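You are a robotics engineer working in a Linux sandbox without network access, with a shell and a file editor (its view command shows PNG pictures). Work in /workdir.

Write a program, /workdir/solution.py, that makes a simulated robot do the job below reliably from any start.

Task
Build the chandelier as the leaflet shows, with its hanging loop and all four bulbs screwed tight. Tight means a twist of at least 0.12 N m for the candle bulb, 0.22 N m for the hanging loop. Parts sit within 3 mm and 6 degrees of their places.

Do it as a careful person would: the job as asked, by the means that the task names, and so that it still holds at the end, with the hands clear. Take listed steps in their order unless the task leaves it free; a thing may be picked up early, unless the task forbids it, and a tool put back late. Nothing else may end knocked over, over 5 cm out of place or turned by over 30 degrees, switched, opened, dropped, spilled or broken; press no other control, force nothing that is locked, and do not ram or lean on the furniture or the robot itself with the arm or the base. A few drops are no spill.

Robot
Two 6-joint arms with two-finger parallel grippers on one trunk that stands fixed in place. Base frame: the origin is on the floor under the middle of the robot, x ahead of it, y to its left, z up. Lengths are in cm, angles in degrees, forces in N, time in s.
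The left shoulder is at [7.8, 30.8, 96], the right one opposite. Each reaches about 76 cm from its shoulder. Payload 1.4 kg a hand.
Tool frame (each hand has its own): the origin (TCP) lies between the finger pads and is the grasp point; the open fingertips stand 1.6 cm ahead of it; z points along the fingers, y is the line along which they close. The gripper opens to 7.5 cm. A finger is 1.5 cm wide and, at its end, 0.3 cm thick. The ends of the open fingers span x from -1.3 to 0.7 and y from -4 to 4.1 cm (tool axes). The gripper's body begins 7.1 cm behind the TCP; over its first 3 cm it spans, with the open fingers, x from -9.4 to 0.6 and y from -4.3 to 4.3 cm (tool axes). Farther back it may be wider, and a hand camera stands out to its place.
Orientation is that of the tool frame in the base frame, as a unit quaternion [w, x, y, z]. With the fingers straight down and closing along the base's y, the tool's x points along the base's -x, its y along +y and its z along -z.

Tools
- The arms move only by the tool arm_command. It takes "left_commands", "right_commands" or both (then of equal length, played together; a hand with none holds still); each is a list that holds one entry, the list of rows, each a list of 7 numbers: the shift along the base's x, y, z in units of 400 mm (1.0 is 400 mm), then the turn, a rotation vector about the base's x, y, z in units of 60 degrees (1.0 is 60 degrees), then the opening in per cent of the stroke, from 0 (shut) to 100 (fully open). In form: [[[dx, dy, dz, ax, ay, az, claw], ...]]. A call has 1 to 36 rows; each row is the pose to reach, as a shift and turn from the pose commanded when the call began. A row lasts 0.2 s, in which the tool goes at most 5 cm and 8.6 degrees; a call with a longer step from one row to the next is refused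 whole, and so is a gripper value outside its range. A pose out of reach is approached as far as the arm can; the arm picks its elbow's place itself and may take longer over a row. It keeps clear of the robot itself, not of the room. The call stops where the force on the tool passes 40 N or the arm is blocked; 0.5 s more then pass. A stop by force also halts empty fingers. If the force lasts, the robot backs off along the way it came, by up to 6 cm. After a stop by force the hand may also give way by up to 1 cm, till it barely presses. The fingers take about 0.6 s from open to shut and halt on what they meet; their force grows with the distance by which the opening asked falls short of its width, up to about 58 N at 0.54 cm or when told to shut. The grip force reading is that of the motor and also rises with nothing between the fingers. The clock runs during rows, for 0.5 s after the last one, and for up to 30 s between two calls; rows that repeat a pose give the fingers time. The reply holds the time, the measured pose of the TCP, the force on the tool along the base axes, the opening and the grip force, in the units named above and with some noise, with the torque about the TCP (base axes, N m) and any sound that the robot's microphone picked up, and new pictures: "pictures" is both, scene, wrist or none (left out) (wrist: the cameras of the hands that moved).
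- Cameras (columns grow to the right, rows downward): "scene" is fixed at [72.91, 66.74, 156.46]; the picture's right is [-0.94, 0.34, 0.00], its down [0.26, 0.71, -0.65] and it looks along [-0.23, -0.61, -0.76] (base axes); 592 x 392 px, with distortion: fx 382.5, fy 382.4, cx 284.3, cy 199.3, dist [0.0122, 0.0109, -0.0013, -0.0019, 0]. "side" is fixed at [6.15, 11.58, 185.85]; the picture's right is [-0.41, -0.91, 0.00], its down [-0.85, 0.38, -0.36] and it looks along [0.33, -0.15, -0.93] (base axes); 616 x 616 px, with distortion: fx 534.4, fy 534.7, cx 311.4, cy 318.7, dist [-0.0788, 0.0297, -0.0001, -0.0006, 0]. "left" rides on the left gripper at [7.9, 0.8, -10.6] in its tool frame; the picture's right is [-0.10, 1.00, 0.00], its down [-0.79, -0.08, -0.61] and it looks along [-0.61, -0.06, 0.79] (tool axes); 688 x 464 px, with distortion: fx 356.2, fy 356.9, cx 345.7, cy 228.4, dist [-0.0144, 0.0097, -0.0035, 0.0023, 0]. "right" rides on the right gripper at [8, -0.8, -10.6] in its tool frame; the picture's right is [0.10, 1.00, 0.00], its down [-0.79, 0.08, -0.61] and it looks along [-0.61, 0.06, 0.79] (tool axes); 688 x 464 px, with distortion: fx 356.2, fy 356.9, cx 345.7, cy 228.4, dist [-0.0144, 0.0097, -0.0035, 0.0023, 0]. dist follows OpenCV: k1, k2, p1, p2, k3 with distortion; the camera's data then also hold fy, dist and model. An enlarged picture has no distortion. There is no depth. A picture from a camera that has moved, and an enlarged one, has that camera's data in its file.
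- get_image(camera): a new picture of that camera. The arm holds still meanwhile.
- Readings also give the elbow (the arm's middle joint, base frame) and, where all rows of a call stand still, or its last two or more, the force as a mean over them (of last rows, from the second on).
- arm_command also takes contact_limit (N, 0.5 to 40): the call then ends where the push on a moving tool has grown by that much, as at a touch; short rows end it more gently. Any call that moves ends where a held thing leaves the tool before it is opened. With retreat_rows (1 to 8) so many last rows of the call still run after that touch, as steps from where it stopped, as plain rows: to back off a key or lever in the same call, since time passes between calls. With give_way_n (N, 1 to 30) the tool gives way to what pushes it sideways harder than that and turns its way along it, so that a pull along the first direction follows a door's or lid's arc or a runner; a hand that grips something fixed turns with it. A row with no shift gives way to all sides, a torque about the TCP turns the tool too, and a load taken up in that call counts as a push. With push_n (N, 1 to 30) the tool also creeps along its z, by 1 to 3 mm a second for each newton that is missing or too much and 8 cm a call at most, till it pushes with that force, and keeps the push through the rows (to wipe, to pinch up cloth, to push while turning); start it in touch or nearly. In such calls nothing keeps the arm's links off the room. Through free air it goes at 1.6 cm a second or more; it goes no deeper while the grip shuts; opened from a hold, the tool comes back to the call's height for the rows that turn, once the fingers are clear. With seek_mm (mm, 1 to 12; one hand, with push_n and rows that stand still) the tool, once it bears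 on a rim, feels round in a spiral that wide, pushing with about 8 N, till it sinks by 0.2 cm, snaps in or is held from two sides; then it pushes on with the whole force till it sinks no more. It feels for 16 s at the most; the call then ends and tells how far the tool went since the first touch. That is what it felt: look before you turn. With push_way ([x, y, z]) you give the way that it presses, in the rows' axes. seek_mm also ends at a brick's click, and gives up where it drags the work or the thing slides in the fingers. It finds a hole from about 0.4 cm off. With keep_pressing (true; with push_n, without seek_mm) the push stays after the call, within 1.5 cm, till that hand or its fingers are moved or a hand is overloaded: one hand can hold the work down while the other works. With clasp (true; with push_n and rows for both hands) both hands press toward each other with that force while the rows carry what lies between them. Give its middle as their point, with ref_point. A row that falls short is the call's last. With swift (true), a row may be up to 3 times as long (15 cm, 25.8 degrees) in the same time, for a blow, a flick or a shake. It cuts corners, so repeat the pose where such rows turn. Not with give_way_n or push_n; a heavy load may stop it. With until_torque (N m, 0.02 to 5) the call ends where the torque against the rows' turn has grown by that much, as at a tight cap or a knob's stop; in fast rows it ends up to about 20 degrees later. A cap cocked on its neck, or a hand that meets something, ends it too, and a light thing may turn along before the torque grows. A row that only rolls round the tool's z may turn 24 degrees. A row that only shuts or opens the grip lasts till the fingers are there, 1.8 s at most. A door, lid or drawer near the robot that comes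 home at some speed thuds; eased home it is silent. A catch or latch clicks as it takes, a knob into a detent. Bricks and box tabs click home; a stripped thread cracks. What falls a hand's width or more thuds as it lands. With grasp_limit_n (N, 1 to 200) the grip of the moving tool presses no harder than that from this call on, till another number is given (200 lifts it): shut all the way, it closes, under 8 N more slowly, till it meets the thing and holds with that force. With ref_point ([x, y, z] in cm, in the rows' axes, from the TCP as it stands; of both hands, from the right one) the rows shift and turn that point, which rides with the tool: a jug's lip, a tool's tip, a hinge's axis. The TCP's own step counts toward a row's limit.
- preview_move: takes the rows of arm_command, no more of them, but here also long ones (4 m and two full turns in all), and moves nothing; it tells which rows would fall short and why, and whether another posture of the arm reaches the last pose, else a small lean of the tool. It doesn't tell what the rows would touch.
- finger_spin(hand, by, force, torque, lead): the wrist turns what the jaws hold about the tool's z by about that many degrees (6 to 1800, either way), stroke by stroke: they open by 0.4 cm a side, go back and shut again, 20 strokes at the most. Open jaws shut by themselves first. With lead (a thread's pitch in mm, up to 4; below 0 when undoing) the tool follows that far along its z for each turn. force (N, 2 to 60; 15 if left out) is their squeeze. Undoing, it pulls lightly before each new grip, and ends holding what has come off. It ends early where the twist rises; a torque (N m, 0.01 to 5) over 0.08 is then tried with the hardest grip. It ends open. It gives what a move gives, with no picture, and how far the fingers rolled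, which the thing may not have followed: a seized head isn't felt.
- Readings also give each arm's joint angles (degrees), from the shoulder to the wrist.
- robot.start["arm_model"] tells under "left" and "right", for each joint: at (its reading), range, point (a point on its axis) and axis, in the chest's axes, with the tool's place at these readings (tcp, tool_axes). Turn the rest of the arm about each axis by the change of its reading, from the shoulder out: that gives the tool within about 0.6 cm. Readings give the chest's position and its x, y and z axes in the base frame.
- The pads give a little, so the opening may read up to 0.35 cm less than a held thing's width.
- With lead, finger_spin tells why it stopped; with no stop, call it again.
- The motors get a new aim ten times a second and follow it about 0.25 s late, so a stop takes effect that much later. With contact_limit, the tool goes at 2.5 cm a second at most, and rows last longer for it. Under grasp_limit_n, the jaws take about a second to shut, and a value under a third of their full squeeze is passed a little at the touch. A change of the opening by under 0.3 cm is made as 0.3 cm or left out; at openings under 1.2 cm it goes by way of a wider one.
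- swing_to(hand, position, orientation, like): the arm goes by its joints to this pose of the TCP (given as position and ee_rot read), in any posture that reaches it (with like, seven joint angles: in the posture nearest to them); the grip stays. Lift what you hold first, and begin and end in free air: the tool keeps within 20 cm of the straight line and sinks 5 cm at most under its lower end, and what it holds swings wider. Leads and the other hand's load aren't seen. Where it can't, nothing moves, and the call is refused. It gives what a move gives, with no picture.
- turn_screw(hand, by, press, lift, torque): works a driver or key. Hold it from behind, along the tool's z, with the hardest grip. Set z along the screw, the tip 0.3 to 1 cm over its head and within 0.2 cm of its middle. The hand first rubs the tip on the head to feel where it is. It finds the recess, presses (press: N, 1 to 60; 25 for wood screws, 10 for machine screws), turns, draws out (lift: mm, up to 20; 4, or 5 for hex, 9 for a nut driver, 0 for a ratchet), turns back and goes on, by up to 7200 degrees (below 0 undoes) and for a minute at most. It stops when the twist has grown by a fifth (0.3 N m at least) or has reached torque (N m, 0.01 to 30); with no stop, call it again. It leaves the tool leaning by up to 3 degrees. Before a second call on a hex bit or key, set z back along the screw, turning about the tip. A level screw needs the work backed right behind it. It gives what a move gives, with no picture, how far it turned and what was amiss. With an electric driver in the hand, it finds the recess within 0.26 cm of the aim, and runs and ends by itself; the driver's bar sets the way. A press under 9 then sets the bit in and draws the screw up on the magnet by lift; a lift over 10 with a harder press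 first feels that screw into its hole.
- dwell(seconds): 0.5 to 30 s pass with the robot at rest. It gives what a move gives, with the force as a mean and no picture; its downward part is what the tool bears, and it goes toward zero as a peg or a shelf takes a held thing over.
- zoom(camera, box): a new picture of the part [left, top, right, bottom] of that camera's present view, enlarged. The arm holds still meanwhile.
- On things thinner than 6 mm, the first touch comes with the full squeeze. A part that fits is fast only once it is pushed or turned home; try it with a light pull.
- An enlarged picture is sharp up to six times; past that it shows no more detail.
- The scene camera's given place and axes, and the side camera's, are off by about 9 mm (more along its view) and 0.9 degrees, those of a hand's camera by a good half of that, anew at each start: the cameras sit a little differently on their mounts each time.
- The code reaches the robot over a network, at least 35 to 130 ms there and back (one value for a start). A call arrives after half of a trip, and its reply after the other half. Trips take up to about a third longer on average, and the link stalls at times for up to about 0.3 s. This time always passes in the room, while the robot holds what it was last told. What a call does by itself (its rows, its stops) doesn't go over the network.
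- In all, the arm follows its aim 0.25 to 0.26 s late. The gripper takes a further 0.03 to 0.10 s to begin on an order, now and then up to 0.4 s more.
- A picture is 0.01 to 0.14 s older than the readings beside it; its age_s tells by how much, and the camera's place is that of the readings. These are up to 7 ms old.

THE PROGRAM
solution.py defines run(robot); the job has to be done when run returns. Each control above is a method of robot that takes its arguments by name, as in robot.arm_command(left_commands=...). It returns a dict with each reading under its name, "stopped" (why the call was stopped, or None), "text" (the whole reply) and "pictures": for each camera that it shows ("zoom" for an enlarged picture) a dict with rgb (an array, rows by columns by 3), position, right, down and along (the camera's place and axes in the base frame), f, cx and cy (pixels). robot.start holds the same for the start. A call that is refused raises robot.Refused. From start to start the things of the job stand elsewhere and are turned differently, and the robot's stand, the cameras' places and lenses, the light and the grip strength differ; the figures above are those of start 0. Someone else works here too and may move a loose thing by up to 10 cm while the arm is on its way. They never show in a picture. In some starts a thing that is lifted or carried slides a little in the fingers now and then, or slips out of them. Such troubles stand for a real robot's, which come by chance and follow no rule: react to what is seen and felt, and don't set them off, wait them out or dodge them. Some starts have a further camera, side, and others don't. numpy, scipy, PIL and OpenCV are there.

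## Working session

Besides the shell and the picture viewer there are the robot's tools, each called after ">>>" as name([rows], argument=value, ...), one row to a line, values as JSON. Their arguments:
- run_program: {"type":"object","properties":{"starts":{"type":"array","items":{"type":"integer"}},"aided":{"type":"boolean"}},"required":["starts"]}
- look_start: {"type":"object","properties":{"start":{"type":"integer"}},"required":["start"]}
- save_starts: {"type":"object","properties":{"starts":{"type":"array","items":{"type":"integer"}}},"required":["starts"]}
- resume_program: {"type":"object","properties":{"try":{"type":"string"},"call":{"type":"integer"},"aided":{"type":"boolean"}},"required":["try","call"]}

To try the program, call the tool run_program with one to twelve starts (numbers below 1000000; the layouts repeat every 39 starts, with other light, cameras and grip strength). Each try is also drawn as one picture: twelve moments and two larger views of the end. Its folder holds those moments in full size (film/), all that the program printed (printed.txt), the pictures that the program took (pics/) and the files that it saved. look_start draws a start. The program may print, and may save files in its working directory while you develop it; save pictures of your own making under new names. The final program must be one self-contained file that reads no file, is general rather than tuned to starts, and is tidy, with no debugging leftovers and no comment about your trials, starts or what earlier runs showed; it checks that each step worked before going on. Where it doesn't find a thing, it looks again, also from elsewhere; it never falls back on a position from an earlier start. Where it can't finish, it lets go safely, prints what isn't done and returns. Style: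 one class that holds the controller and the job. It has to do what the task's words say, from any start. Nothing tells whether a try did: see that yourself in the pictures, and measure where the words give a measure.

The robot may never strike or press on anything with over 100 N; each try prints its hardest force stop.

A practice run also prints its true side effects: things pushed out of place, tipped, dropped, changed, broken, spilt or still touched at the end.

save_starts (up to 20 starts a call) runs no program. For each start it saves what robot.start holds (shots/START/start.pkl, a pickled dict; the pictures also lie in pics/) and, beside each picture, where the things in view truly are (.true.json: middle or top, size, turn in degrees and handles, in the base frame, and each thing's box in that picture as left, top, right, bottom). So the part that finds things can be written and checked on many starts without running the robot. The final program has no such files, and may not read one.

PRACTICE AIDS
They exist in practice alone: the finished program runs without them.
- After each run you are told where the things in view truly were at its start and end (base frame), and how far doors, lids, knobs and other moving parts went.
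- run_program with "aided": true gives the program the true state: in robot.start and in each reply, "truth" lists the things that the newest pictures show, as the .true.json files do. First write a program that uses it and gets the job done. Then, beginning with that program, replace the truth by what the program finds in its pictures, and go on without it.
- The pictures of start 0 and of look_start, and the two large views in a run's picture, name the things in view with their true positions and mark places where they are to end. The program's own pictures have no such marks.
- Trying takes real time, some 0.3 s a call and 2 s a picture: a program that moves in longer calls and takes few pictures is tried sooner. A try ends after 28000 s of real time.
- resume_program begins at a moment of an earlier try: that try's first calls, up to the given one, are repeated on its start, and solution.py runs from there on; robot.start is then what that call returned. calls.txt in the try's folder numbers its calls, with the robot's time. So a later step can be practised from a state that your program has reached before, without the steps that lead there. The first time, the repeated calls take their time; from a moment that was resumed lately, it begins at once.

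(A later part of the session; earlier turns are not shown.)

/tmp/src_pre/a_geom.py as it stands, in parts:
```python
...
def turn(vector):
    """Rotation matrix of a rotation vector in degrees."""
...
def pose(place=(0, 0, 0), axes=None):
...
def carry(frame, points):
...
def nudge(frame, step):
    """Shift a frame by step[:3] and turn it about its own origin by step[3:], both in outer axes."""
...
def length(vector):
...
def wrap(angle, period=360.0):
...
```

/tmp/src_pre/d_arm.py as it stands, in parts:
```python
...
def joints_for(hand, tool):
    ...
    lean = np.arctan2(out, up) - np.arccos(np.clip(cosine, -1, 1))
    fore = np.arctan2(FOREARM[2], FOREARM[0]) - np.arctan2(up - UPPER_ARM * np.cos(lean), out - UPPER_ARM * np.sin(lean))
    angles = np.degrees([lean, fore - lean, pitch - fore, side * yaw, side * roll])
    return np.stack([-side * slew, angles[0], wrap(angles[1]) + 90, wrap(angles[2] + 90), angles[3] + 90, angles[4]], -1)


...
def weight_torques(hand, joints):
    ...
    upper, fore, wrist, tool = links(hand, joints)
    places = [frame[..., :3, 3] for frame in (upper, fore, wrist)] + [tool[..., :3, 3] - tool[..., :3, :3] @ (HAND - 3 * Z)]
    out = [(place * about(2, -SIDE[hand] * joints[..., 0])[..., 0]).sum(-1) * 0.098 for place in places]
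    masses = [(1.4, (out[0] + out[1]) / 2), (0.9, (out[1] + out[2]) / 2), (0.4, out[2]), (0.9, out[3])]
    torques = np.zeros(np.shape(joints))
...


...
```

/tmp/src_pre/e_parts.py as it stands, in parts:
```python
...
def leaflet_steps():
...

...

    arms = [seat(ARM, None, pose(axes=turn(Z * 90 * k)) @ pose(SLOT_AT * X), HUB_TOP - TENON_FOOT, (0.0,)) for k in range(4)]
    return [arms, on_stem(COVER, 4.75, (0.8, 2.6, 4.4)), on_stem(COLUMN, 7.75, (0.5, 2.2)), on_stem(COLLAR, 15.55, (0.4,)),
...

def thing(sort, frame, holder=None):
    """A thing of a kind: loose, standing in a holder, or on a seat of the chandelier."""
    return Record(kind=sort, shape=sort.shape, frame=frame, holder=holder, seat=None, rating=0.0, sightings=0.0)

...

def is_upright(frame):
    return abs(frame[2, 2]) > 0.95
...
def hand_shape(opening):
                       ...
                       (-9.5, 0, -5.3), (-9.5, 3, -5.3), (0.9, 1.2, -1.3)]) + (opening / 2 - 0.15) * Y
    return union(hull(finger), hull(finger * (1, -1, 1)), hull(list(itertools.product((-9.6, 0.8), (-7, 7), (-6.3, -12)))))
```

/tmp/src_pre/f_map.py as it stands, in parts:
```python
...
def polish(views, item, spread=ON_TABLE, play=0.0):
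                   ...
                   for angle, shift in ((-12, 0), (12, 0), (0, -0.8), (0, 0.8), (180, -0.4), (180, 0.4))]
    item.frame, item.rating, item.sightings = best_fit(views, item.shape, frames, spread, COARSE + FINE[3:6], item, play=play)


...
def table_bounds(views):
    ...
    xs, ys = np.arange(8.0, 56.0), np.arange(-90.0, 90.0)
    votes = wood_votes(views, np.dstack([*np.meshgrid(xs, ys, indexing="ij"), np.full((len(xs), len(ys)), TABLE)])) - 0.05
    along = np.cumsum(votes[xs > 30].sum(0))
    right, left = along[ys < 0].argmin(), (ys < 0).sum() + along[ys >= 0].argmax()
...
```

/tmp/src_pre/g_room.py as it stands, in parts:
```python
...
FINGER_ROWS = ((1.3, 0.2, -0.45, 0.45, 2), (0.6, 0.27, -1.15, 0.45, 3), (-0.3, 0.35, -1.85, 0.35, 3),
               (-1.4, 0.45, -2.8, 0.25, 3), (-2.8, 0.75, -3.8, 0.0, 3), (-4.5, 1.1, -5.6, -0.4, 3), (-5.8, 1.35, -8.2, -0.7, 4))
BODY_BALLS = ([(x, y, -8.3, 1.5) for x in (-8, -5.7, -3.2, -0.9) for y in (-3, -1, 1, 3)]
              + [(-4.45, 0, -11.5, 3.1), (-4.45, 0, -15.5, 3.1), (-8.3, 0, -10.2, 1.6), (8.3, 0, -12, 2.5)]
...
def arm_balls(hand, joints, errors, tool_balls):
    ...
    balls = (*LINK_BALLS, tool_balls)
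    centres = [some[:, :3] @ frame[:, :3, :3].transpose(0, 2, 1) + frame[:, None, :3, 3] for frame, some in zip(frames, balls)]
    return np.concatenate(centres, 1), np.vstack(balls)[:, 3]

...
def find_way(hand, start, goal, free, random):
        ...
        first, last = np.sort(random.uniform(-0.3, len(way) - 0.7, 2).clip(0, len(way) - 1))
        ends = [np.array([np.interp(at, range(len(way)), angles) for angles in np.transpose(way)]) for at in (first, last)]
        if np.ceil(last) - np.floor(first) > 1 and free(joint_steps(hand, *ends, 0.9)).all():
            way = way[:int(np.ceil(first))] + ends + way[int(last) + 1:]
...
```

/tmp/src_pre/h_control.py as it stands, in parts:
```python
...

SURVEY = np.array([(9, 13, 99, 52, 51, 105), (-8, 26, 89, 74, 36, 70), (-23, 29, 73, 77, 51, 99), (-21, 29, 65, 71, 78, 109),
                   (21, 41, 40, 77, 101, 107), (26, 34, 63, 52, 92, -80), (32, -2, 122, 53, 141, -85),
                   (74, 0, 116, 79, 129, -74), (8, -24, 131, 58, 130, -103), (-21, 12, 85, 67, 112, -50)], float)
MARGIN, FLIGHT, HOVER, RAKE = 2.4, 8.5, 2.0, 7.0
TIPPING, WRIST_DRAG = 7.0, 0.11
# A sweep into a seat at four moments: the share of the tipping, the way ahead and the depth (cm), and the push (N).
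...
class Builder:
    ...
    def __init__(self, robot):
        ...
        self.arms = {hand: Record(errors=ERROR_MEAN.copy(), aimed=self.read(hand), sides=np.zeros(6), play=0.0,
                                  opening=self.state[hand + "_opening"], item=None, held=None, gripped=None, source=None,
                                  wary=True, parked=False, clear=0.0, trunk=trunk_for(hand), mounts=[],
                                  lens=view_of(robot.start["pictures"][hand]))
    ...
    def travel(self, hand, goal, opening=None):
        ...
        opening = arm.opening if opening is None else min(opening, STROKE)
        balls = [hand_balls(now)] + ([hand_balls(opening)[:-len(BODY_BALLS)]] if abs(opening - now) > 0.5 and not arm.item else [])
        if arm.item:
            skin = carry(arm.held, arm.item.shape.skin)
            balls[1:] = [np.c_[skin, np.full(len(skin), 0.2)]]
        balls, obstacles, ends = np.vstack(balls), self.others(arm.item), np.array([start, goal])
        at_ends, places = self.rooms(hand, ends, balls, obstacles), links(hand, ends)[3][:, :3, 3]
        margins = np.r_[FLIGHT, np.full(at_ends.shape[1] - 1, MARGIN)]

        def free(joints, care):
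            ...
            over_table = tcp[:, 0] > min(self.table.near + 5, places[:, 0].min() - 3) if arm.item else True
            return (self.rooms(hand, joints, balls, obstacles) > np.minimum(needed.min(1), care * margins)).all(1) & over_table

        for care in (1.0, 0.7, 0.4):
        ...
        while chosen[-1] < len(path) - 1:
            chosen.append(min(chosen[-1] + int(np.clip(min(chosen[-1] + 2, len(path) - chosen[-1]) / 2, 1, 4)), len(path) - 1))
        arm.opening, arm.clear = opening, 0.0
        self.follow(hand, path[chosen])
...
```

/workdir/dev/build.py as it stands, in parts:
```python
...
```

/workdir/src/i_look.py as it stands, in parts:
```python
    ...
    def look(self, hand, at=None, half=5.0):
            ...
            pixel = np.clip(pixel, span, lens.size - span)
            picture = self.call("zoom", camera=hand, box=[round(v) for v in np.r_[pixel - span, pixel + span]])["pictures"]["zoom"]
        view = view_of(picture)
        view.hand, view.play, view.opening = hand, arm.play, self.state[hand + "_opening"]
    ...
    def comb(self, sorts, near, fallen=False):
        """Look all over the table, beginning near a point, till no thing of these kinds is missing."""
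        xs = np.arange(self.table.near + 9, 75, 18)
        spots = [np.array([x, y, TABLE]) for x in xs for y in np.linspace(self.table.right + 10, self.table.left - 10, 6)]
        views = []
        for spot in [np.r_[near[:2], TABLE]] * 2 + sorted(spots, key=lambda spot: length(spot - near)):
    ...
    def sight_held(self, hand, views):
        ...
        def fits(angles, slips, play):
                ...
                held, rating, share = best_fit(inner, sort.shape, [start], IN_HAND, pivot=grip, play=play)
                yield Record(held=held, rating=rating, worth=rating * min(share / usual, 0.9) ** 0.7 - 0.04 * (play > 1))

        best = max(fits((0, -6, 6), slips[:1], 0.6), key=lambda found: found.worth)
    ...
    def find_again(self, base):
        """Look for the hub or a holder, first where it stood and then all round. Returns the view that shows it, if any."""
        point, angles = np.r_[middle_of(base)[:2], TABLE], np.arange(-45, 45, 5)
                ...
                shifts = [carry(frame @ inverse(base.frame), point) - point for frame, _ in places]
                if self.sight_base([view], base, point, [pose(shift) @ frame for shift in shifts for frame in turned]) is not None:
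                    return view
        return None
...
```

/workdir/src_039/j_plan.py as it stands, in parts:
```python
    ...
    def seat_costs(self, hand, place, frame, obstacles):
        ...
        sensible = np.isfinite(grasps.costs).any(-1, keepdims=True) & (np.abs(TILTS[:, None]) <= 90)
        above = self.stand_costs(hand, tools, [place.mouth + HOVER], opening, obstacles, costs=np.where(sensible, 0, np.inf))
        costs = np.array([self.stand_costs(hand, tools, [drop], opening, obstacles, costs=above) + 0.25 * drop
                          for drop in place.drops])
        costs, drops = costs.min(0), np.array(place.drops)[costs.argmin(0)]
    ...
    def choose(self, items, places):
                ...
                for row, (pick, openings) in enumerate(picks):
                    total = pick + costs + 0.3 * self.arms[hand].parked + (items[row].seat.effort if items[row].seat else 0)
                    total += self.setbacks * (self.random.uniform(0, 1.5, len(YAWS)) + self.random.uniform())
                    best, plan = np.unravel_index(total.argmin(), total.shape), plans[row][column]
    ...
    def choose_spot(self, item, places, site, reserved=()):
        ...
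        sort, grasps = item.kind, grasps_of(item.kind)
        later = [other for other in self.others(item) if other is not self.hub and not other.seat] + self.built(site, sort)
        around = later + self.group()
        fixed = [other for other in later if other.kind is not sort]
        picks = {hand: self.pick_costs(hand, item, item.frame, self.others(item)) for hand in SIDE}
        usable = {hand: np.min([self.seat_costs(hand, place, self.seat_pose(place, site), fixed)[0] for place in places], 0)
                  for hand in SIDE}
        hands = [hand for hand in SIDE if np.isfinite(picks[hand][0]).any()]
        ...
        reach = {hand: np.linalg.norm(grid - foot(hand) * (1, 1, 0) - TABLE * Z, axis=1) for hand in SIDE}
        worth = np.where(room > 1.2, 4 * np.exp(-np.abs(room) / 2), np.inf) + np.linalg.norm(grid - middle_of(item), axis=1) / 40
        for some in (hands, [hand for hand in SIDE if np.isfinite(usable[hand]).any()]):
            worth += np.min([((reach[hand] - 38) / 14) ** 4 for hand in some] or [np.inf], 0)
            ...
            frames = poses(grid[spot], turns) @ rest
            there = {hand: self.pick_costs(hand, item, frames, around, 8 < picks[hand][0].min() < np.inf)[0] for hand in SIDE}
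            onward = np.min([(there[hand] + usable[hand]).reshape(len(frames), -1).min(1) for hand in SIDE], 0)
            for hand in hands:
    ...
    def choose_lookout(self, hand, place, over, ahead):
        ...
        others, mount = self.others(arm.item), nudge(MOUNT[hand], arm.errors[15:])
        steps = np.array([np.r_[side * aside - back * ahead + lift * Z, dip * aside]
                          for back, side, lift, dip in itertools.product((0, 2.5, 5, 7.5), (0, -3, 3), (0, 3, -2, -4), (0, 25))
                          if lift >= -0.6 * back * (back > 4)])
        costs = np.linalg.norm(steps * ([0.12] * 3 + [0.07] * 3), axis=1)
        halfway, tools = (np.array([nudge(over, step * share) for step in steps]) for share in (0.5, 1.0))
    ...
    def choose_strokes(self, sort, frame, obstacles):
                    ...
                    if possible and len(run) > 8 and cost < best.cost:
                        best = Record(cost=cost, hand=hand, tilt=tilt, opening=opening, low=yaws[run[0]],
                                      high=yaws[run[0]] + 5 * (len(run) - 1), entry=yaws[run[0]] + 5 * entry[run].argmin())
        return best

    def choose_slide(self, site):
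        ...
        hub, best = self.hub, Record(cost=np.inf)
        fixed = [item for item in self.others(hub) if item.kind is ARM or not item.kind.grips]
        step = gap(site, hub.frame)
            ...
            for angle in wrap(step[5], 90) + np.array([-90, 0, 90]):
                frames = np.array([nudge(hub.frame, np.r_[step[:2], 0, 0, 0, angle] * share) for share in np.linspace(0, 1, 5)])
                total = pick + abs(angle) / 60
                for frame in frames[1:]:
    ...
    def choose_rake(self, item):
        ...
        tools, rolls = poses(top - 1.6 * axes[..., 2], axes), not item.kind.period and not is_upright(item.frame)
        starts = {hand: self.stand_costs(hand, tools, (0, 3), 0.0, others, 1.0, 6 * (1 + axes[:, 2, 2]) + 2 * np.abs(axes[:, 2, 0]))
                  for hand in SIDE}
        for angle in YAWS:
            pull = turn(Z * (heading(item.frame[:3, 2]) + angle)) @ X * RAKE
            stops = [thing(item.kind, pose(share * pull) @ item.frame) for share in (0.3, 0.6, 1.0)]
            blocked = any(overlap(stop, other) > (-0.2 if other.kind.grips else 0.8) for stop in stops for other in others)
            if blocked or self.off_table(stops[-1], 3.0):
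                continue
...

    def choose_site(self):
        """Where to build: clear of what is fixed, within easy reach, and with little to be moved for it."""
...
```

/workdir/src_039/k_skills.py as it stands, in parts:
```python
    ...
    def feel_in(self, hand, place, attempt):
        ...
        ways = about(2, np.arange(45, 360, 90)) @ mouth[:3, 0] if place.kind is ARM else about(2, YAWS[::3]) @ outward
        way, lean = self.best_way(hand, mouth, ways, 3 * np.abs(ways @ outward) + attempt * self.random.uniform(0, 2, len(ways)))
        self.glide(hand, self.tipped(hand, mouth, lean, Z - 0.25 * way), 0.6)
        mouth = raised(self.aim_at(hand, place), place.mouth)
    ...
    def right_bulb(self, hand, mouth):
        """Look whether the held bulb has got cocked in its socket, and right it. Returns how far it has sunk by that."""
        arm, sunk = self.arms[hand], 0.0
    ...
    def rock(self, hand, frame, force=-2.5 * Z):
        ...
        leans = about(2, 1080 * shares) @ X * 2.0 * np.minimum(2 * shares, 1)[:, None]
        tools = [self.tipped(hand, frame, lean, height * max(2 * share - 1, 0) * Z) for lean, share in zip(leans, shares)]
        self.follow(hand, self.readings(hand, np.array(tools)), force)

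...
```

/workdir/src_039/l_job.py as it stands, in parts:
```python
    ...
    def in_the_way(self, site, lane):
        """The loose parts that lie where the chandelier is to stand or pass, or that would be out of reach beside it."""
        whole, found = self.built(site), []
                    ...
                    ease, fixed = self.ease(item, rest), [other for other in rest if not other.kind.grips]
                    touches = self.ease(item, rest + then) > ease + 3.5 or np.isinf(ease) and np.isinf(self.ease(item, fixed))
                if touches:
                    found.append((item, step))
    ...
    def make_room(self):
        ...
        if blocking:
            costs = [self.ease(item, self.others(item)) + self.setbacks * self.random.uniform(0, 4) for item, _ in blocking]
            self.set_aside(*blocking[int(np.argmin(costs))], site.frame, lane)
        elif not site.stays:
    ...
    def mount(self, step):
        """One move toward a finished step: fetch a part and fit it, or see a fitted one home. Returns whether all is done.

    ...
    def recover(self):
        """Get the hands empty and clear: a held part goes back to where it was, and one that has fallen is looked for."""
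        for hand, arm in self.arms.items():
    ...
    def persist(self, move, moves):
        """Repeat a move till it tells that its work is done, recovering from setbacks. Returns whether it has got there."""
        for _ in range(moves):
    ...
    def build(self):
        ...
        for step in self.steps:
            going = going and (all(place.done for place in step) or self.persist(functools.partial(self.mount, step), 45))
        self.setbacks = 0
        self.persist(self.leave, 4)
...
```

```bash
cd /workdir/dev; PYTHONPATH=/workdir/dev:$PYTHONPATH python - <<'E'
from ed import *
sub('d_arm.py','''    fore = np.arctan2(FOREARM[2], FOREARM[0]) - np.arctan2(up - UPPER_ARM * np.cos(lean), out - UPPER_ARM * np.sin(lean))
''','''    slope = np.arctan2(up - UPPER_ARM * np.cos(lean), out - UPPER_ARM * np.sin(lean))
    fore = np.arctan2(FOREARM[2], FOREARM[0]) - slope
''')
sub('d_arm.py','''    return np.stack([-side * slew, angles[0], wrap(angles[1]) + 90, wrap(angles[2] + 90), angles[3] + 90, angles[4]], -1)
''','''    joints = [-side * slew, angles[0], wrap(angles[1]) + 90, wrap(angles[2] + 90), angles[3] + 90, angles[4]]
    return np.stack(joints, -1)
''')
sub('d_arm.py','''    places = [frame[..., :3, 3] for frame in (upper, fore, wrist)] + [tool[..., :3, 3] - tool[..., :3, :3] @ (HAND - 3 * Z)]
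''','''    places = [frame[..., :3, 3] for frame in (upper, fore, wrist)]
    places.append(tool[..., :3, 3] - tool[..., :3, :3] @ (HAND - 3 * Z))
''')
between('e_parts.py','    arms = [seat(ARM, None','\n\ndef thing(','''    slots = [pose(axes=turn(Z * 90 * k)) @ pose(SLOT_AT * X) for k in range(4)]
    arms = [seat(ARM, None, slot, HUB_TOP - TENON_FOOT, (0.0,)) for slot in slots]
    return [arms,
            on_stem(COVER, 4.75, (0.8, 2.6, 4.4)),
            on_stem(COLUMN, 7.75, (0.5, 2.2)),
            on_stem(COLLAR, 15.55, (0.4,)),
            on_stem(LOOP, 17.15, (), LOOP_THREAD),
            on_tubes(CUP, 5.57, (0.5, 1.8)),
            on_tubes(SLEEVE, 6.77, (0.5, 1.8)),
            on_tubes(BULB, TUBE_TOP - 1.36, (), BULB_THREAD)]
''')
sub('e_parts.py','''    return union(hull(finger), hull(finger * (1, -1, 1)), hull(list(itertools.product((-9.6, 0.8), (-7, 7), (-6.3, -12)))))
''','''    body = list(itertools.product((-9.6, 0.8), (-7, 7), (-6.3, -12)))
    return union(hull(finger), hull(finger * (1, -1, 1)), hull(body))
''')
sub('f_map.py','''    item.frame, item.rating, item.sightings = best_fit(views, item.shape, frames, spread, COARSE + FINE[3:6], item, play=play)
''','''    reaches = COARSE + FINE[3:6]
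    item.frame, item.rating, item.sightings = best_fit(views, item.shape, frames, spread, reaches, item, play=play)
''')
sub('f_map.py','''    votes = wood_votes(views, np.dstack([*np.meshgrid(xs, ys, indexing="ij"), np.full((len(xs), len(ys)), TABLE)])) - 0.05
''','''    grid = np.dstack([*np.meshgrid(xs, ys, indexing="ij"), np.full((len(xs), len(ys)), TABLE)])
    votes = wood_votes(views, grid) - 0.05
''')
sub('g_room.py','''(-4.5, 1.1, -5.6, -0.4, 3), (-5.8, 1.35, -8.2, -0.7, 4))''','''(-4.5, 1.1, -5.6, -0.4, 3),
               (-5.8, 1.35, -8.2, -0.7, 4))''')
sub('g_room.py','''frame[:, None, :3, 3] for frame, some in zip(frames, balls)]''','''frame[:, None, :3, 3]
               for frame, some in zip(frames, balls)]''')
sub('g_room.py','''for angles in np.transpose(way)]) for at in (first, last)]''','''for angles in np.transpose(way)])
                for at in (first, last)]''')
between('h_control.py','SURVEY = ','MARGIN, FLIGHT','''SURVEY = np.array([(9, 13, 99, 52, 51, 105), (-8, 26, 89, 74, 36, 70), (-23, 29, 73, 77, 51, 99),
                   (-21, 29, 65, 71, 78, 109), (21, 41, 40, 77, 101, 107), (26, 34, 63, 52, 92, -80),
                   (32, -2, 122, 53, 141, -85), (74, 0, 116, 79, 129, -74), (8, -24, 131, 58, 130, -103),
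                   (-21, 12, 85, 67, 112, -50)], float)
''')
sub('h_control.py','''item=None, held=None, gripped=None, source=None,
                                  wary=True,''','''item=None, held=None, gripped=None,
                                  source=None, wary=True,''')
sub('h_control.py','''        balls = [hand_balls(now)] + ([hand_balls(opening)[:-len(BODY_BALLS)]] if abs(opening - now) > 0.5 and not arm.item else [])
        if arm.item:
            skin = carry(arm.held, arm.item.shape.skin)
            balls[1:] = [np.c_[skin, np.full(len(skin), 0.2)]]
''','''        balls = [hand_balls(now)]
        if arm.item:
            skin = carry(arm.held, arm.item.shape.skin)
            balls.append(np.c_[skin, np.full(len(skin), 0.2)])
        elif abs(opening - now) > 0.5:
            balls.append(hand_balls(opening)[:-len(BODY_BALLS)])
''')
sub('h_control.py','''            return (self.rooms(hand, joints, balls, obstacles) > np.minimum(needed.min(1), care * margins)).all(1) & over_table
''','''            rooms = self.rooms(hand, joints, balls, obstacles)
            return (rooms > np.minimum(needed.min(1), care * margins)).all(1) & over_table
''')
sub('h_control.py','''            chosen.append(min(chosen[-1] + int(np.clip(min(chosen[-1] + 2, len(path) - chosen[-1]) / 2, 1, 4)), len(path) - 1))
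''','''            pace = int(np.clip(min(chosen[-1] + 2, len(path) - chosen[-1]) / 2, 1, 4))
            chosen.append(min(chosen[-1] + pace, len(path) - 1))
''')
sub('i_look.py','''            picture = self.call("zoom", camera=hand, box=[round(v) for v in np.r_[pixel - span, pixel + span]])["pictures"]["zoom"]
''','''            corners = [round(value) for value in np.r_[pixel - span, pixel + span]]
            picture = self.call("zoom", camera=hand, box=corners)["pictures"]["zoom"]
''')
sub('i_look.py','''        xs = np.arange(self.table.near + 9, 75, 18)
        spots = [np.array([x, y, TABLE]) for x in xs for y in np.linspace(self.table.right + 10, self.table.left - 10, 6)]
''','''        xs, ys = np.arange(self.table.near + 9, 75, 18), np.linspace(self.table.right + 10, self.table.left - 10, 6)
        spots = [np.array([x, y, TABLE]) for x in xs for y in ys]
''')
sub('i_look.py','''                yield Record(held=held, rating=rating, worth=rating * min(share / usual, 0.9) ** 0.7 - 0.04 * (play > 1))
''','''                worth = rating * min(share / usual, 0.9) ** 0.7 - 0.04 * (play > 1)
                yield Record(held=held, rating=rating, worth=worth)
''')
sub('i_look.py','''first where it stood and then all round. Returns the view that shows it, if any."""''','''where it stood and then all round. Returns the view that shows it, if any."""''')
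sub('i_look.py','''                if self.sight_base([view], base, point, [pose(shift) @ frame for shift in shifts for frame in turned]) is not None:
''','''                starts = [pose(shift) @ frame for shift in shifts for frame in turned]
                if self.sight_base([view], base, point, starts) is not None:
''')
sub('j_plan.py','''        above = self.stand_costs(hand, tools, [place.mouth + HOVER], opening, obstacles, costs=np.where(sensible, 0, np.inf))
''','''        above = self.stand_costs(hand, tools, [place.mouth + HOVER], opening, obstacles,
                                 costs=np.where(sensible, 0, np.inf))
''')
sub('j_plan.py','''                    total = pick + costs + 0.3 * self.arms[hand].parked + (items[row].seat.effort if items[row].seat else 0)
''','''                    undoing = items[row].seat.effort if items[row].seat else 0
                    total = pick + costs + 0.3 * self.arms[hand].parked + undoing
''')
sub('j_plan.py','''and not other.seat] + self.built(site, sort)
''','''and not other.seat]
        later += self.built(site, sort)
''')
sub('j_plan.py','''        usable = {hand: np.min([self.seat_costs(hand, place, self.seat_pose(place, site), fixed)[0] for place in places], 0)
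                  for hand in SIDE}''','''        usable = {hand: np.min([self.seat_costs(hand, place, self.seat_pose(place, site), fixed)[0]
                                for place in places], 0) for hand in SIDE}''')
sub('j_plan.py','''np.inf) + np.linalg.norm(grid - middle_of(item), axis=1) / 40
''','''np.inf)
        worth += np.linalg.norm(grid - middle_of(item), axis=1) / 40
''')
sub('j_plan.py','''8 < picks[hand][0].min() < np.inf)[0] for hand in SIDE}''','''8 < picks[hand][0].min() < np.inf)[0]
                     for hand in SIDE}''')
sub('j_plan.py','''        steps = np.array([np.r_[side * aside - back * ahead + lift * Z, dip * aside]
                          for back, side, lift, dip in itertools.product((0, 2.5, 5, 7.5), (0, -3, 3), (0, 3, -2, -4), (0, 25))
                          if lift >= -0.6 * back * (back > 4)])
''','''        choices = itertools.product((0, 2.5, 5, 7.5), (0, -3, 3), (0, 3, -2, -4), (0, 25))
        steps = np.array([np.r_[side * aside - back * ahead + lift * Z, dip * aside]
                          for back, side, lift, dip in choices if lift >= -0.6 * back * (back > 4)])
''')
sub('j_plan.py','''                        best = Record(cost=cost, hand=hand, tilt=tilt, opening=opening, low=yaws[run[0]],
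                                      high=yaws[run[0]] + 5 * (len(run) - 1), entry=yaws[run[0]] + 5 * entry[run].argmin())
''','''                        first = yaws[run[0]]
                        best = Record(cost=cost, hand=hand, tilt=tilt, opening=opening, low=first,
                                      high=first + 5 * (len(run) - 1), entry=first + 5 * entry[run].argmin())
''')
sub('j_plan.py','''                frames = np.array([nudge(hub.frame, np.r_[step[:2], 0, 0, 0, angle] * share) for share in np.linspace(0, 1, 5)])
''','''                way = np.r_[step[:2], 0, 0, 0, angle]
                frames = np.array([nudge(hub.frame, way * share) for share in np.linspace(0, 1, 5)])
''')
sub('j_plan.py','''        starts = {hand: self.stand_costs(hand, tools, (0, 3), 0.0, others, 1.0, 6 * (1 + axes[:, 2, 2]) + 2 * np.abs(axes[:, 2, 0]))
                  for hand in SIDE}
''','''        slants = 6 * (1 + axes[:, 2, 2]) + 2 * np.abs(axes[:, 2, 0])
        starts = {hand: self.stand_costs(hand, tools, (0, 3), 0.0, others, 1.0, slants) for hand in SIDE}
''')
sub('j_plan.py','''else 0.8) for stop in stops for other in others)''','''else 0.8)
                          for stop in stops for other in others)''')
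between('j_plan.py','    def choose_site(self):',None,'''    def site_costs(self, sites, slides, hand):
        """A rough cost for each site, from its reach, its room, and what is to be moved; the hand fits the arms."""
        spokes = np.array([place.frame[:3, 0] for place in self.steps[0]])
        balls = np.vstack([(0, 0, 2, 5.2), np.c_[8 * spokes + 4 * Z, [1.5] * 4],
                           np.c_[12.6 * spokes + 3 * Z, [2.7] * 4]])
        centres = balls[:, :3] @ sites[:, :3, :3].transpose(0, 2, 1) + sites[:, None, :3, 3]
        way = sites[:, :3, 3] - self.hub.frame[:3, 3]
        lane = self.hub.frame[:3, 3] + 2 * Z + way[:, None] * np.linspace(0.1, 1, 8)[:, None]
        around = self.others(self.hub)
        movable = np.array([is_movable(item) for item in around])
        room, lane_room = clearances(centres, balls[:, 3], around), clearances(lane, np.full(8, 5.2), around)
        lane_room[~slides] = FIELD_REACH
        tubes, least = centres[:, 5:, :2], room[:, ~movable].min(1)
        reach = {side: np.linalg.norm(tubes - foot(side)[:2], axis=2) for side in SIDE}
        costs = ((np.maximum(np.minimum(*reach.values()) - 41, 0) / 4) ** 2).sum(1)
        costs += ((np.maximum(reach[hand] - 48, 0) / 5) ** 2).sum(1)
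        costs += (np.maximum(24 - tubes[..., 0], 0) ** 2).sum(1) / 12 + 3 * np.exp(-np.abs(least) / 1.5)
        crowd = (np.minimum(room - 1.5, lane_room - 1.2)[:, movable] < 0).sum(1)
        costs += crowd + slides * (3 + np.linalg.norm(way, axis=1) / 20)
        edge = tubes[..., 0].min(1) - self.table.near
        costs[(edge < 1.3 + 1.5 * slides) | (least < 0.5 + slides) | (lane_room[:, ~movable].min(1) < 0.3)] = np.inf
        return costs

    def choose_site(self):
        """Where to build: clear of what is fixed, within easy reach, and with little to be moved for it."""
        hub, arms = self.hub, self.steps[0]
        x, y, yaws = np.mgrid[self.table.near + 9:52:1.5, -27:27.1:1.5, 0:90:15].reshape(3, -1)
        sites = np.vstack([hub.frame[None], poses(np.c_[x, y, np.full(len(x), TABLE)], about(2, yaws))])
        slides, yaws = np.arange(len(sites)) > 0, np.r_[0.0, yaws]
        fixed = [item for item in self.others(hub) if not is_movable(item)]
        hand = "right" if next(item for item in fixed if item.kind is ARM).frame[1, 3] < 0 else "left"
        picks = [self.pick_costs(hand, item, item.frame, [other for other in fixed if other is not item])[0]
                 for item in fixed if item.kind is ARM]
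        costs, best = self.site_costs(sites, slides, hand), Record(cost=np.inf, start=None)
        for _ in range(12):
            index = costs.argmin()
            if costs[index] >= best.cost:
                break
            site, cost = sites[index], costs[index]
            near = np.linalg.norm(sites[:, :3, 3] - site[:3, 3], axis=1) < 2.5
            costs[near & (np.abs(wrap(yaws - yaws[index], 90)) < 16) & (slides == slides[index])] = np.inf
            built = self.built(site)
            seats = [self.seat_costs(hand, place, self.seat_pose(place, site), fixed + built[:1])[0] for place in arms]
            ways = np.array([[min((pick + seat).min(), 14) for seat in seats] for pick in picks])
            cost += 0.4 * np.maximum(ways[linear_sum_assignment(ways)] - 4, 0).sum()
            for place in (place for step in self.steps for place in step if cost < best.cost):
                frame = self.seat_pose(place, site)
                if place.thread:
                    standing = [item for item in built + fixed if length(item.frame[:3, 3] - frame[:3, 3]) > 0.1]
                    cost += 0.2 * self.choose_strokes(place.kind, frame, standing).cost
            slide = self.choose_slide(site) if index and cost < best.cost else None
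            if cost < best.cost and (not slide or np.isfinite(slide.cost)):
                best = Record(cost=cost, frame=site, start=hub.frame, stays=not index)
        return best
''')
sub('j_plan.py','''if item.kind is ARM or not item.kind.grips]''','''if not is_movable(item)]''')
sub('e_parts.py','''def is_upright(frame):''','''def is_movable(item):
    """Whether a thing may be set aside to make room."""
    return bool(item.kind.grips) and item.kind is not ARM


def is_upright(frame):''')
sub('k_skills.py','''        way, lean = self.best_way(hand, mouth, ways, 3 * np.abs(ways @ outward) + attempt * self.random.uniform(0, 2, len(ways)))
''','''        costs = 3 * np.abs(ways @ outward) + attempt * self.random.uniform(0, 2, len(ways))
        way, lean = self.best_way(hand, mouth, ways, costs)
''')
sub('k_skills.py','''and right it. Returns how far it has sunk by that."""''','''and right it. Returns how far it sinks."""''')
sub('k_skills.py','''max(2 * share - 1, 0) * Z) for lean, share in zip(leans, shares)]''','''max(2 * share - 1, 0) * Z)
                 for lean, share in zip(leans, shares)]''')
sub('l_job.py','''or that would be out of reach beside it."""''','''or would be out of reach beside it."""''')
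sub('l_job.py','''                    touches = self.ease(item, rest + then) > ease + 3.5 or np.isinf(ease) and np.isinf(self.ease(item, fixed))
''','''                    touches = (self.ease(item, rest + then) > ease + 3.5
                               or np.isinf(ease) and np.isinf(self.ease(item, fixed)))
''')
sub('l_job.py','''self.random.uniform(0, 4) for item, _ in blocking]''','''self.random.uniform(0, 4)
                     for item, _ in blocking]''')
sub('l_job.py','''"""One move toward a finished step: fetch a part and fit it, or see a fitted one home. Returns whether all is done.''','''"""One move in a step: fetch a part and fit it, or see a fitted one home. Returns whether the step is done.''')
sub('l_job.py','''a held part goes back to where it was, and one that has fallen is looked for."""''','''a held part goes back to where it was, and a fallen one is looked for."""''')
sub('l_job.py','''recovering from setbacks. Returns whether it has got there."""''','''recovering from setbacks. Returns whether it is."""''')
sub('l_job.py','''            going = going and (all(place.done for place in step) or self.persist(functools.partial(self.mount, step), 45))
''','''            if going and not all(place.done for place in step):
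                going = self.persist(functools.partial(self.mount, step), 45)
''')
E
cd /workdir; python dev/build.py final; awk 'length>120{print FILENAME":"FNR":"$0}' solution.py; head -30 solution.py; sed -n 1,12p src/a_geom.py | head -0
cat > /tmp/cmp.py <<'E'
"replay a recorded run with a given clean file and log the commands"
import sys,pickle,cv2,time,json
import numpy as np
f,run,out=sys.argv[1:4];G={};exec(compile(open(f).read(),f,'exec'),G)
rep={}
with open(f'/workdir/runs/{run}/replies.pkl','rb') as h:
    try:
        while True: k,c,r=pickle.load(h);rep[k]=(c,r)
    except EOFError: pass
class R:
    class Refused(Exception): pass
    n=0;log=open(out,'w')
    def __getattr__(s,name):
        def g(**k):
            R.n+=1;c,r=rep[R.n]
            if c!=name or R.n>int(sys.argv[5]): raise EOFError(f'diverged at {R.n}: {name} for {c}')
            R.log.write(json.dumps([R.n,name,{a:np.round(b,5).tolist() if 'commands' in a else b for a,b in k.items()}])+'\n')
            return {**r,'pictures':{a:{**p,'rgb':cv2.imdecode(p['rgb'],1)} for a,p in r['pictures'].items()}}
        return g
r=R();r.start=pickle.load(open(sys.argv[4],'rb'))
try: G['run'](r)
except EOFError as e: print(e)
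print(R.n,len(rep),round(time.process_time()))
E
ls shots | tr '\n' ' '
```

```text
import contextlib
import functools
import itertools
from types import SimpleNamespace as Record

import cv2
import numpy as np
from scipy.optimize import linear_sum_assignment
from scipy.spatial import ConvexHull
from scipy.spatial.transform import Rotation

# ---------------------------------------------------------------- poses

X, Y, Z = np.eye(3)
DOWN = np.diag([-1.0, 1.0, -1.0])


def turn(vector):
    """Rotation matrix of a rotation vector in degrees."""
    return cv2.Rodrigues(np.radians(np.asarray(vector, float)))[0]


def turn_of(matrix):
    """Rotation vector in degrees of a rotation matrix."""
    return np.degrees(Rotation.from_matrix(matrix[:3, :3]).as_rotvec())


def pose(place=(0, 0, 0), axes=None):
    result = np.eye(4)
    result[:3, 3] = place
0 1 10 11 12 13 14 15 16 17 18 19 2 20 21 22 23 24 25 26 27 28 29 3 30 31 39 4 40 41 42 43 44 45 46 47 48 49 5 50 51 52 53 54 55 56 57 58 6 7 8 9 
```

>>> save_starts(starts=[312])

```text
shots/312: start.pkl, pics/000_scene.true.json, pics/000_right.true.json, pics/000_left.true.json, pics/000_side.true.json
```

```bash
cd /workdir; (timeout 280 python /tmp/cmp.py /tmp/before.py 037_start312 /tmp/c1.txt shots/312/start.pkl 2000 & timeout 280 python /tmp/cmp.py solution.py 037_start312 /tmp/c2.txt shots/312/start.pkl 2000; wait); wc -l /tmp/c1.txt /tmp/c2.txt; cmp /tmp/c1.txt /tmp/c2.txt && echo same
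python - <<'E'
import ast,re
s=open('/workdir/solution.py').read();t=ast.parse(s)
names=[n.name for n in ast.walk(t) if isinstance(n,ast.FunctionDef)]+[x.id for n in t.body if isinstance(n,ast.Assign) for g in n.targets for x in ast.walk(g) if isinstance(x,ast.Name)]
print([n for n in names if len(re.findall(r'\b'+n+r'\b',s))<2]); print(len(s.split('\n')))
print([l for l in s.split('\n') if '#' in l and '-----' not in l])
E
```

```text
diverged at 117: arm_command for get_image
117 873 151
diverged at 117: arm_command for get_image
117 873 151
   116 /tmp/c1.txt
   116 /tmp/c2.txt
   232 total
same
['__init__']
2493
["# The joints' stiffness (N m a radian), and how far friction makes them trail (degrees, and degrees per N m of load).", '# The errors of an arm: joint zeros (6), shift (3) and tilt (2) of its foot, sag of the pitch joints (3),', '# play of the first joint, shift (3) and turn (3) of the camera on its mount.', '# A thread: the twist (N m) that it needs, its pitch, the turns (degrees) that take it home, and the squeeze (N) for it.', '# How fallen parts lie on other things: an arm with one end propped up, or a part on the rack.', "# Balls (x, y, z, radius) that fill the links. A finger's are in rows: z, radius, first x, last x, count.", '# A sweep into a seat at four moments: the share of the tipping, the way ahead and the depth (cm), and the push (N).']
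```

```bash
cd /workdir/dev; export OMP_NUM_THREADS=1 OPENBLAS_NUM_THREADS=1; W=170 ./lg.sh 037_start312 96 120 all | head -70; (PYTHONPATH=$PYTHONPATH:. python mock.py 1 & PYTHONPATH=$PYTHONPATH:. python mock.py 8; wait); tail -n 4 /tmp/c2.txt | cut -c1-200; diff ../src_037/k_skills.py /tmp/src_pre/k_skills.py; diff ../src_037/l_job.py /tmp/src_pre/l_job.py;  diff ../src_037/g_room.py /tmp/src_pre/g_room.py; diff ../src_037/j_plan.py /tmp/src_pre/j_plan.py; diff ../src_037/e_parts.py /tmp/src_pre/e_parts.py
```

```text
 96 249.3 fit sight_base .83 share 1.00 [.43 -.36 .08 .01 .09 44.2]
 96 249.3 mount
 96 249.3 make_room
 96 249.3 -> choose_site {cost=14.29 frame=<[37.85 -.26 74.] tilt 0 yaw 44> start=<[37.85 -.26 74.] tilt 0 yaw 44> stays=True} cpu 1.1
 96 249.3 -> in_the_way [] 
 96 249.3 mount
 96 249.3 -> choose {cost=0.44 item=arm@[48.99 20.85 80.7] seat=seat:arm90 hand=left grasp=<[9.6 . 10.2] tilt 8 yaw 90> opening=4.16 drop=0.00 yaw=0.00} cpu .7
 96 249.3 take
 97 257.1 . r 20 [16.96 -42.36 104.56] miss [.17 -.22 .17 -.78 -.37 -.67] [3. 1. 3.] op 3.96
 98 261.4 . l 18 [48.94 25.52 89.54] miss [-.03 .05 -.06 .31 -.07 .36] [-7. 2. -2.] op 4.19
 99 261.4 -> sight_loose True arm@[49.07 20.85 80.63] .73 
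 100 263.2 . l 5 [48.93 25.39 86.26] miss [-.12 -.08 .02 -.22 .2 -.06] [2. . 1.] op 4.19
 101 265.1 . l 6 [48.9 25.51 84.79] miss [-.15 .04 .05 .24 .07 -.02] [-. 1. 2.] op 4.19
 102 266.9 -> grip 1.66 
 103 269.1 . l 8 [48.89 25.55 92.21] miss [.08 . -.02 .12 -.11 -.1] [. -. -5.] op 1.66 tip [49.02 15.99 83.42]
 103 269.1 insert
 104 273.0 . l 14 [29.13 8.94 88.33] miss [-.03 .06 .07 .28 -.17 -.07] [4. -2. -1.] op 1.66 tip [35.91 2.11 79.6]
 104 273.0 feel_in
 106 273.0 fit sight_held .74 share 1.52 [-.27 -.02 -.35 .05 -.27 -.24]
 106 273.0 fit sight_base .89 share 1.44 [.01 .05 .13 .04 -.02 .28]
 106 273.0 -> aim_at <[35.77 1.96 74.14] tilt 0 yaw 134> 
 107 275.5 . l 6 [28.84 9.37 86.29] miss [-.06 -.04 .07 .32 .06 -.09] [2. -4. -1.] op 1.66 tip [.06 -.1 1.02]
 109 275.5 fit sight_held .68 share 1.55 [. .01 -. -.06 .02 -.07]
 109 275.5 fit sight_base .85 share 1.43 [-.08 -.06 .15 -.1 . -.1]
 109 275.5 -> aim_at <[35.68 1.9 74.16] tilt 0 yaw 134> cpu .6
 110 277.8 . l 4 [28.85 9.39 85.72] miss [.01 .02 . .02 .01 .16] [-1. -. .] op 1.66 tip [.02 -.21 .49]
 111 279.6 . l 6 [28.91 9.48 84.87] miss [.07 .11 -.15 .36 .02 .33] F[-. -. -1.2] [. -2. -.] op 1.66 tip [.1 -.05 -.4]
 111 279.6 tip [.1 -.05 -.4]
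 112 283.4 . l 16 [28.87 8.66 85.1] miss [.13 .1 -.29 .06 .01 .3] F[. . -1.2] [-3. 2. -1.] op 1.66 tip [.01 -.01 -1.]
 112 283.4 tip [.01 -.01 -1.]
 112 283.4 -> feel_in <[35.69 1.9 74.16] tilt 0 yaw 134> cpu 1.3
 112 283.4 lower
 112 283.4 tip [. . 1.06]
 112 283.4 rock
 112 283.4 tip [. . 1.06]
 113 288.0 . l 20 [28.86 8.67 83.9] miss [.02 .02 -.14 .12 .14 .24] F[-. -. -2.5] [-. . 2.] op 1.66 tip [.02 .07 -.17]
 113 288.0 tip [.02 .07 -.17]
 113 288.0 tip [.02 .07 -.17]
 113 288.0 -> lower True 
 114 289.4 . l 1 [28.97 8.61 83.94] miss [.07 -.1 .04 .03 -.11 .11] F[-. -. -.5] [-2. 2. -1.] op 1.66 tip [.13 -. -.12]
 115 290.4 -> grip 2.96 
 116 292.2 . l 6 [29.03 8.62 88.67] miss [.08 .02 -.07 -.01 -.23 -.12] [-1. . -2.] op 2.96
 116 292.2 finish
 116 292.2 inspect
 117 292.2 fit sight_base .86 share .81 [.08 .11 .07 .06 -.03 .02]
 117 292.2 fit height_of .60 share .93 [.09 -.05 . -.04 -.2 .47]
 117 292.2 -> height_of .00 
 117 292.2 -> inspect .00 
 117 292.2 mount
 117 292.2 -> choose {cost=0.28 item=arm@[38.59 20.82 80.7] seat=seat:arm0 hand=left grasp=<[9.6 . 10.2] tilt 15 yaw 90> opening=4.16 drop=0.00 yaw=0.00} cpu .6
 117 292.2 take
 118 296.4 . l 12 [38.31 25.33 89.53] miss [-.26 -.11 -.09 -.2 .84 .17] [2. -1. -1.] op 4.17
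 119 296.4 -> sight_loose True arm@[38.68 20.84 80.65] .79 
 120 298.3 . l 5 [38.7 25.51 86.22] miss [.03 .06 -.04 -.09 .31 .3] [-. -. 2.] op 4.17
The chandelier is built.
1 calls 644 t 1391 pics 172 cpu 43 seated 20
The chandelier is built.
8 calls 651 t 1379 pics 167 cpu 48 seated 20
[113, "arm_command", {"left_commands": [[[-0.01216, 0.01359, -0.02836, 0.07279, 0.02217, 0.01198, 0.0], [-0.01253, 0.01792, -0.0288, 0.0442, 0.02202, 0.00972, 0.0], [-0.01292, 0.02228, -0.02925, 0.015
[114, "arm_command", {"left_commands": [[[-0.00408, 0.00342, -0.00173, 0.00852, 0.00209, -0.00248, 0.0], [-0.00513, 0.00987, -0.00389, 0.01677, 0.00378, 4e-05, 0.0], [-0.00616, 0.01628, -0.006, 0.0249
[115, "arm_command", {"left_commands": [[[0.00185, -0.00115, -0.00653, -0.0014, -0.0015, 0.00206, 0.0], [0.00369, -0.00229, -0.01306, -0.0028, -0.00299, 0.00411, 0.0], [0.00554, -0.00344, -0.01958, -0
[116, "arm_command", {"left_commands": [[[0.0, 0.0, 0.0, 0.0, 0.0, 0.0, 39.46667]]], "grasp_limit_n": 200}]
27c27,28
<         arm.item, arm.held = item, pose(-Y * carry(held, item.kind.grips[0][0])[1]) @ held
---
>         arm.item, arm.wary, self.last_taken = item, True, item
>         arm.held = arm.gripped = pose(-Y * carry(held, item.kind.grips[0][0])[1]) @ held
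266,267c267,270
<         """Bring the held part to its seat and let it go there."""
<         hand, place, item = plan.hand, plan.seat, plan.item
---
>         """Bring the held part to its seat and let it go there.
> 
>         An arm's rings can be mistaken for one another; so if it misses twice, it is measured anew from its grip."""
>         hand, place, item, arm = plan.hand, plan.seat, plan.item, self.arms[plan.hand]
270a274,276
>             arm.wary = attempt not in (2, 3)
>             if attempt == 2 and place.kind is ARM:
>                 arm.held, item.frame = arm.gripped, self.tool(hand) @ arm.gripped
74c74,75
<             if sort is ARM and fitted and plan.cost > 10 + 3 * self.setbacks:
---
>             hard = np.isinf(plan.cost) and plan.item is self.last_taken
>             if sort is ARM and fitted and (plan.cost > 10 + 3 * self.setbacks if is_upright(plan.item.frame) else hard):
59c59,60
<     Where the tip lies aside of the grip, the fingers should close along that line: so the camera sees the tip."""
---
>     Where the tip lies aside of the grip, the fingers should close along that line: so the camera sees the tip.
>     A grip with the mere fingertips is a last resort for a thin part that has fallen over."""
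67c68,69
<         costs = np.minimum((TILTS[:, None] / 45) ** 2, 4) + 0.2 * np.arange(len(tools))[:, None, None]
---
>         ranks = [0.2 * k + 4 * (ahead > sort.grips[0][1] + 0.7) for k, (_, ahead, _) in enumerate(sort.grips)]
>         costs = np.minimum((TILTS[:, None] / 45) ** 2, 4) + np.reshape(ranks, (-1, 1, 1))
107c107
<         rest = min(sort.rests + sort.fallen, key=lambda rest: abs(rest[2, 2] - item.frame[2, 2]))
---
>         rest = min(sort.rests + sort.fallen, key=lambda rest: length((rest - item.frame)[2, :3] * (0.1, 0.1, 1)))
111c111
<         size = np.linalg.norm(carry(rest, sort.shape.skin)[:, :2], axis=1).max()
---
>         size = min(np.linalg.norm(carry(rest, sort.shape.skin)[:, :2], axis=1).max(), FIELD_REACH - 2)
4a5,6
> LOOSE = (1.0, 1.0, 0.1, 0.3, 0.3, 10.0)
> PROPPED = (1.0, 1.0, 0.5, 5.0, 5.0, 10.0)
23,26d24
< def upturned(height):
<     return pose(height * Z, turn(X * 180))
< 
< 
84,85c82,83
<            [((TUBE_AT, 0, 10.2), 0.0, 1.76), ((TUBE_AT, 0, 11.0), 0.3, 1.76)], 200, 1.3, TENON_FOOT * Z, True,
<            [lying(5.4, 1.1, 0.0, roll) for roll in (90, -90)])
---
>            [((TUBE_AT, 0, 10.2), 0.0, 1.76), ((TUBE_AT, 0, 11.0), 0.3, 1.76), ((TUBE_AT, 0, 9.0), 1.05, 1.76)],
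>            200, 1.3, TENON_FOOT * Z, True, [lying(6.1, 1.1, 0.0, roll) @ pose(-5.5 * X) for roll in (93, -93)])
102c100
<               STANDING, 0, [((0, 0, 3.0), 0.0, 2.5)], 20, 0.1, fallen=[lying(2.6, 1.25, 0.0)])
---
>               STANDING, 0, [((0, 0, 3.0), 0.0, 2.5), ((0, 0, 3.0), 0.8, 2.5)], 20, 0.1, fallen=[lying(2.6, 1.25, 0.0)])
114a113,117
> # How fallen parts lie on other things: an arm with one end propped up, or a part on the rack.
> ASLANT = [(ARM, lying(6.1, 2.4, dip, side * roll) @ pose(-5.5 * X))
>           for side in (1, -1) for dip, roll in ((0, 75), (0, 105), (-9, 90), (9, 90))]
> ON_RACK = [(sort, raised(rest, RACK_TOP)) for sort in (ARM, CUP, SLEEVE, BULB) for rest in sort.rests + sort.fallen]
> ON_RACK += ASLANT
```

```bash
cd /workdir; export OMP_NUM_THREADS=1 OPENBLAS_NUM_THREADS=1; python - <<'E'
import glob
open('/tmp/v037.py','w').write(''.join(open(f).read().rstrip('\n')+'\n\n\n' for f in sorted(glob.glob('/workdir/src_037/*.py'))).replace('\n\n\n    ','\n\n    '))
E
python /tmp/cmp.py /tmp/v037.py 037_start312 /tmp/c3.txt shots/312/start.pkl 130; python - <<'E'
import json,numpy as np
A=[json.loads(l) for l in open('/tmp/c2.txt')];B=[json.loads(l) for l in open('/tmp/c3.txt')]
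for a,b in zip(A,B):
    if a!=b:
        k=[k for k in a[2] if 'comm' in k]
        if k and k[0] in b[2]: x,y=np.array(a[2][k[0]]),np.array(b[2][k[0]]);print(a[0],x.shape,y.shape,np.abs(x[0,-1]-y[0,-1]).round(3))
        else: print(a[0],str(a[1:])[:90],str(b[1:])[:90])
E
grep -n "rows\|Refused\|dumps" /tmp/cmp.py | head -0; sed -n 50,75p src/g_room.py
```

```text
diverged at 131: arm_command for arm_command
131 873 82
100 (1, 5, 7) (1, 5, 7) [0. 0. 0. 0. 0. 0. 0.]
101 (1, 6, 7) (1, 6, 7) [0. 0. 0. 0. 0. 0. 0.]
103 (1, 8, 7) (1, 8, 7) [0. 0. 0. 0. 0. 0. 0.]
107 (1, 6, 7) (1, 6, 7) [0. 0. 0. 0. 0. 0. 0.]
110 (1, 4, 7) (1, 4, 7) [0. 0. 0. 0. 0. 0. 0.]
111 (1, 6, 7) (1, 6, 7) [0. 0. 0. 0. 0. 0. 0.]
112 (1, 5, 7) (1, 16, 7) [0.022 0.    0.04  0.157 0.028 0.004 0.   ]
113 (1, 6, 7) (1, 20, 7) [0.012 0.019 0.005 0.026 0.012 0.003 0.   ]
114 (1, 16, 7) (1, 4, 7) [0.024 0.003 0.013 0.159 0.027 0.007 0.   ]
115 (1, 5, 7) (1, 1, 7) [9.0000e-03 6.0000e-03 3.3000e-02 7.0000e-03 7.0000e-03 1.0000e-02
 3.9467e+01]
116 (1, 1, 7) (1, 6, 7) [0.006 0.003 0.132 0.005 0.012 0.    0.   ]
    centres, radii = arm_balls(OTHER[hand], PARK[None], ERROR_MEAN, hand_balls(STROKE))
    blocks = [((-30, -44, 60), (15.5, 44, 90)), ((-8, -6, 90), (6, 6, 190)),
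              ((centres[0] - radii[:, None]).min(0), (centres[0] + radii[:, None]).max(0))]
    blocks += [(foot(side) - (5.5, 5.5, 6), foot(side) + (5.5, 5.5, 5)) for side in SIDE]
    shape = union(*[hull(list(itertools.product(*zip(*block)))) for block in blocks])
    return Record(shape=shape, frame=np.eye(4))


def grasps_of(sort):
    """The ways to hold a kind, by grip, tilt and yaw: the tool's pose in the thing's frame, and what each costs.

    Where the tip lies aside of the grip, the fingers should close along that line: so the camera sees the tip.
    A grip with the mere fingertips is a last resort for a thin part that has fallen over."""
    if sort.grasps is None:
        axes = aim(YAWS[None, :], TILTS[:, None])
        tools = np.array([poses(np.array(point) - ahead * axes[..., 2], axes) for point, ahead, _ in sort.grips])
        balls = hand_balls(sort.grips[0][2])
        balls[-len(BODY_BALLS):, 3] += 0.9
        centres = balls[:, :3] @ np.swapaxes(tools[..., :3, :3], -1, -2) + tools[..., None, :3, 3]
        room = (distance_to(sort.shape, centres.reshape(-1, 3)).reshape(centres.shape[:-1]) - balls[:, 3]).min(-1)
        ranks = [0.2 * k + 4 * (ahead > sort.grips[0][1] + 0.7) for k, (_, ahead, _) in enumerate(sort.grips)]
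        costs = np.minimum((TILTS[:, None] / 45) ** 2, 4) + np.reshape(ranks, (-1, 1, 1))
        askew = np.cos(np.radians(YAWS)) ** 2 * (sort.grips[0][0][0] > 0)
        costs = costs + 4 * askew + 12 * (askew > 0.3)
        sort.grasps = Record(tools=tools, costs=np.where(room > -0.3, costs, np.inf), width=sort.grips[0][2])
    return sort.grasps
```

```bash
cd /workdir; python dev/build.py final; rm -rf src_041; cp -r src src_041; cp solution.py src_041.solution.py.txt; grep -n "open(\|pickle\|TEST\|Dev\b" solution.py; tail -5 solution.py; md5sum solution.py
```

```text
        print(f"Not done: {', '.join(faults)}." if faults else "The chandelier is built.")


def run(robot):
    Builder(robot).build()
a824f6f829afec238a9112af0754ab24  solution.py
```

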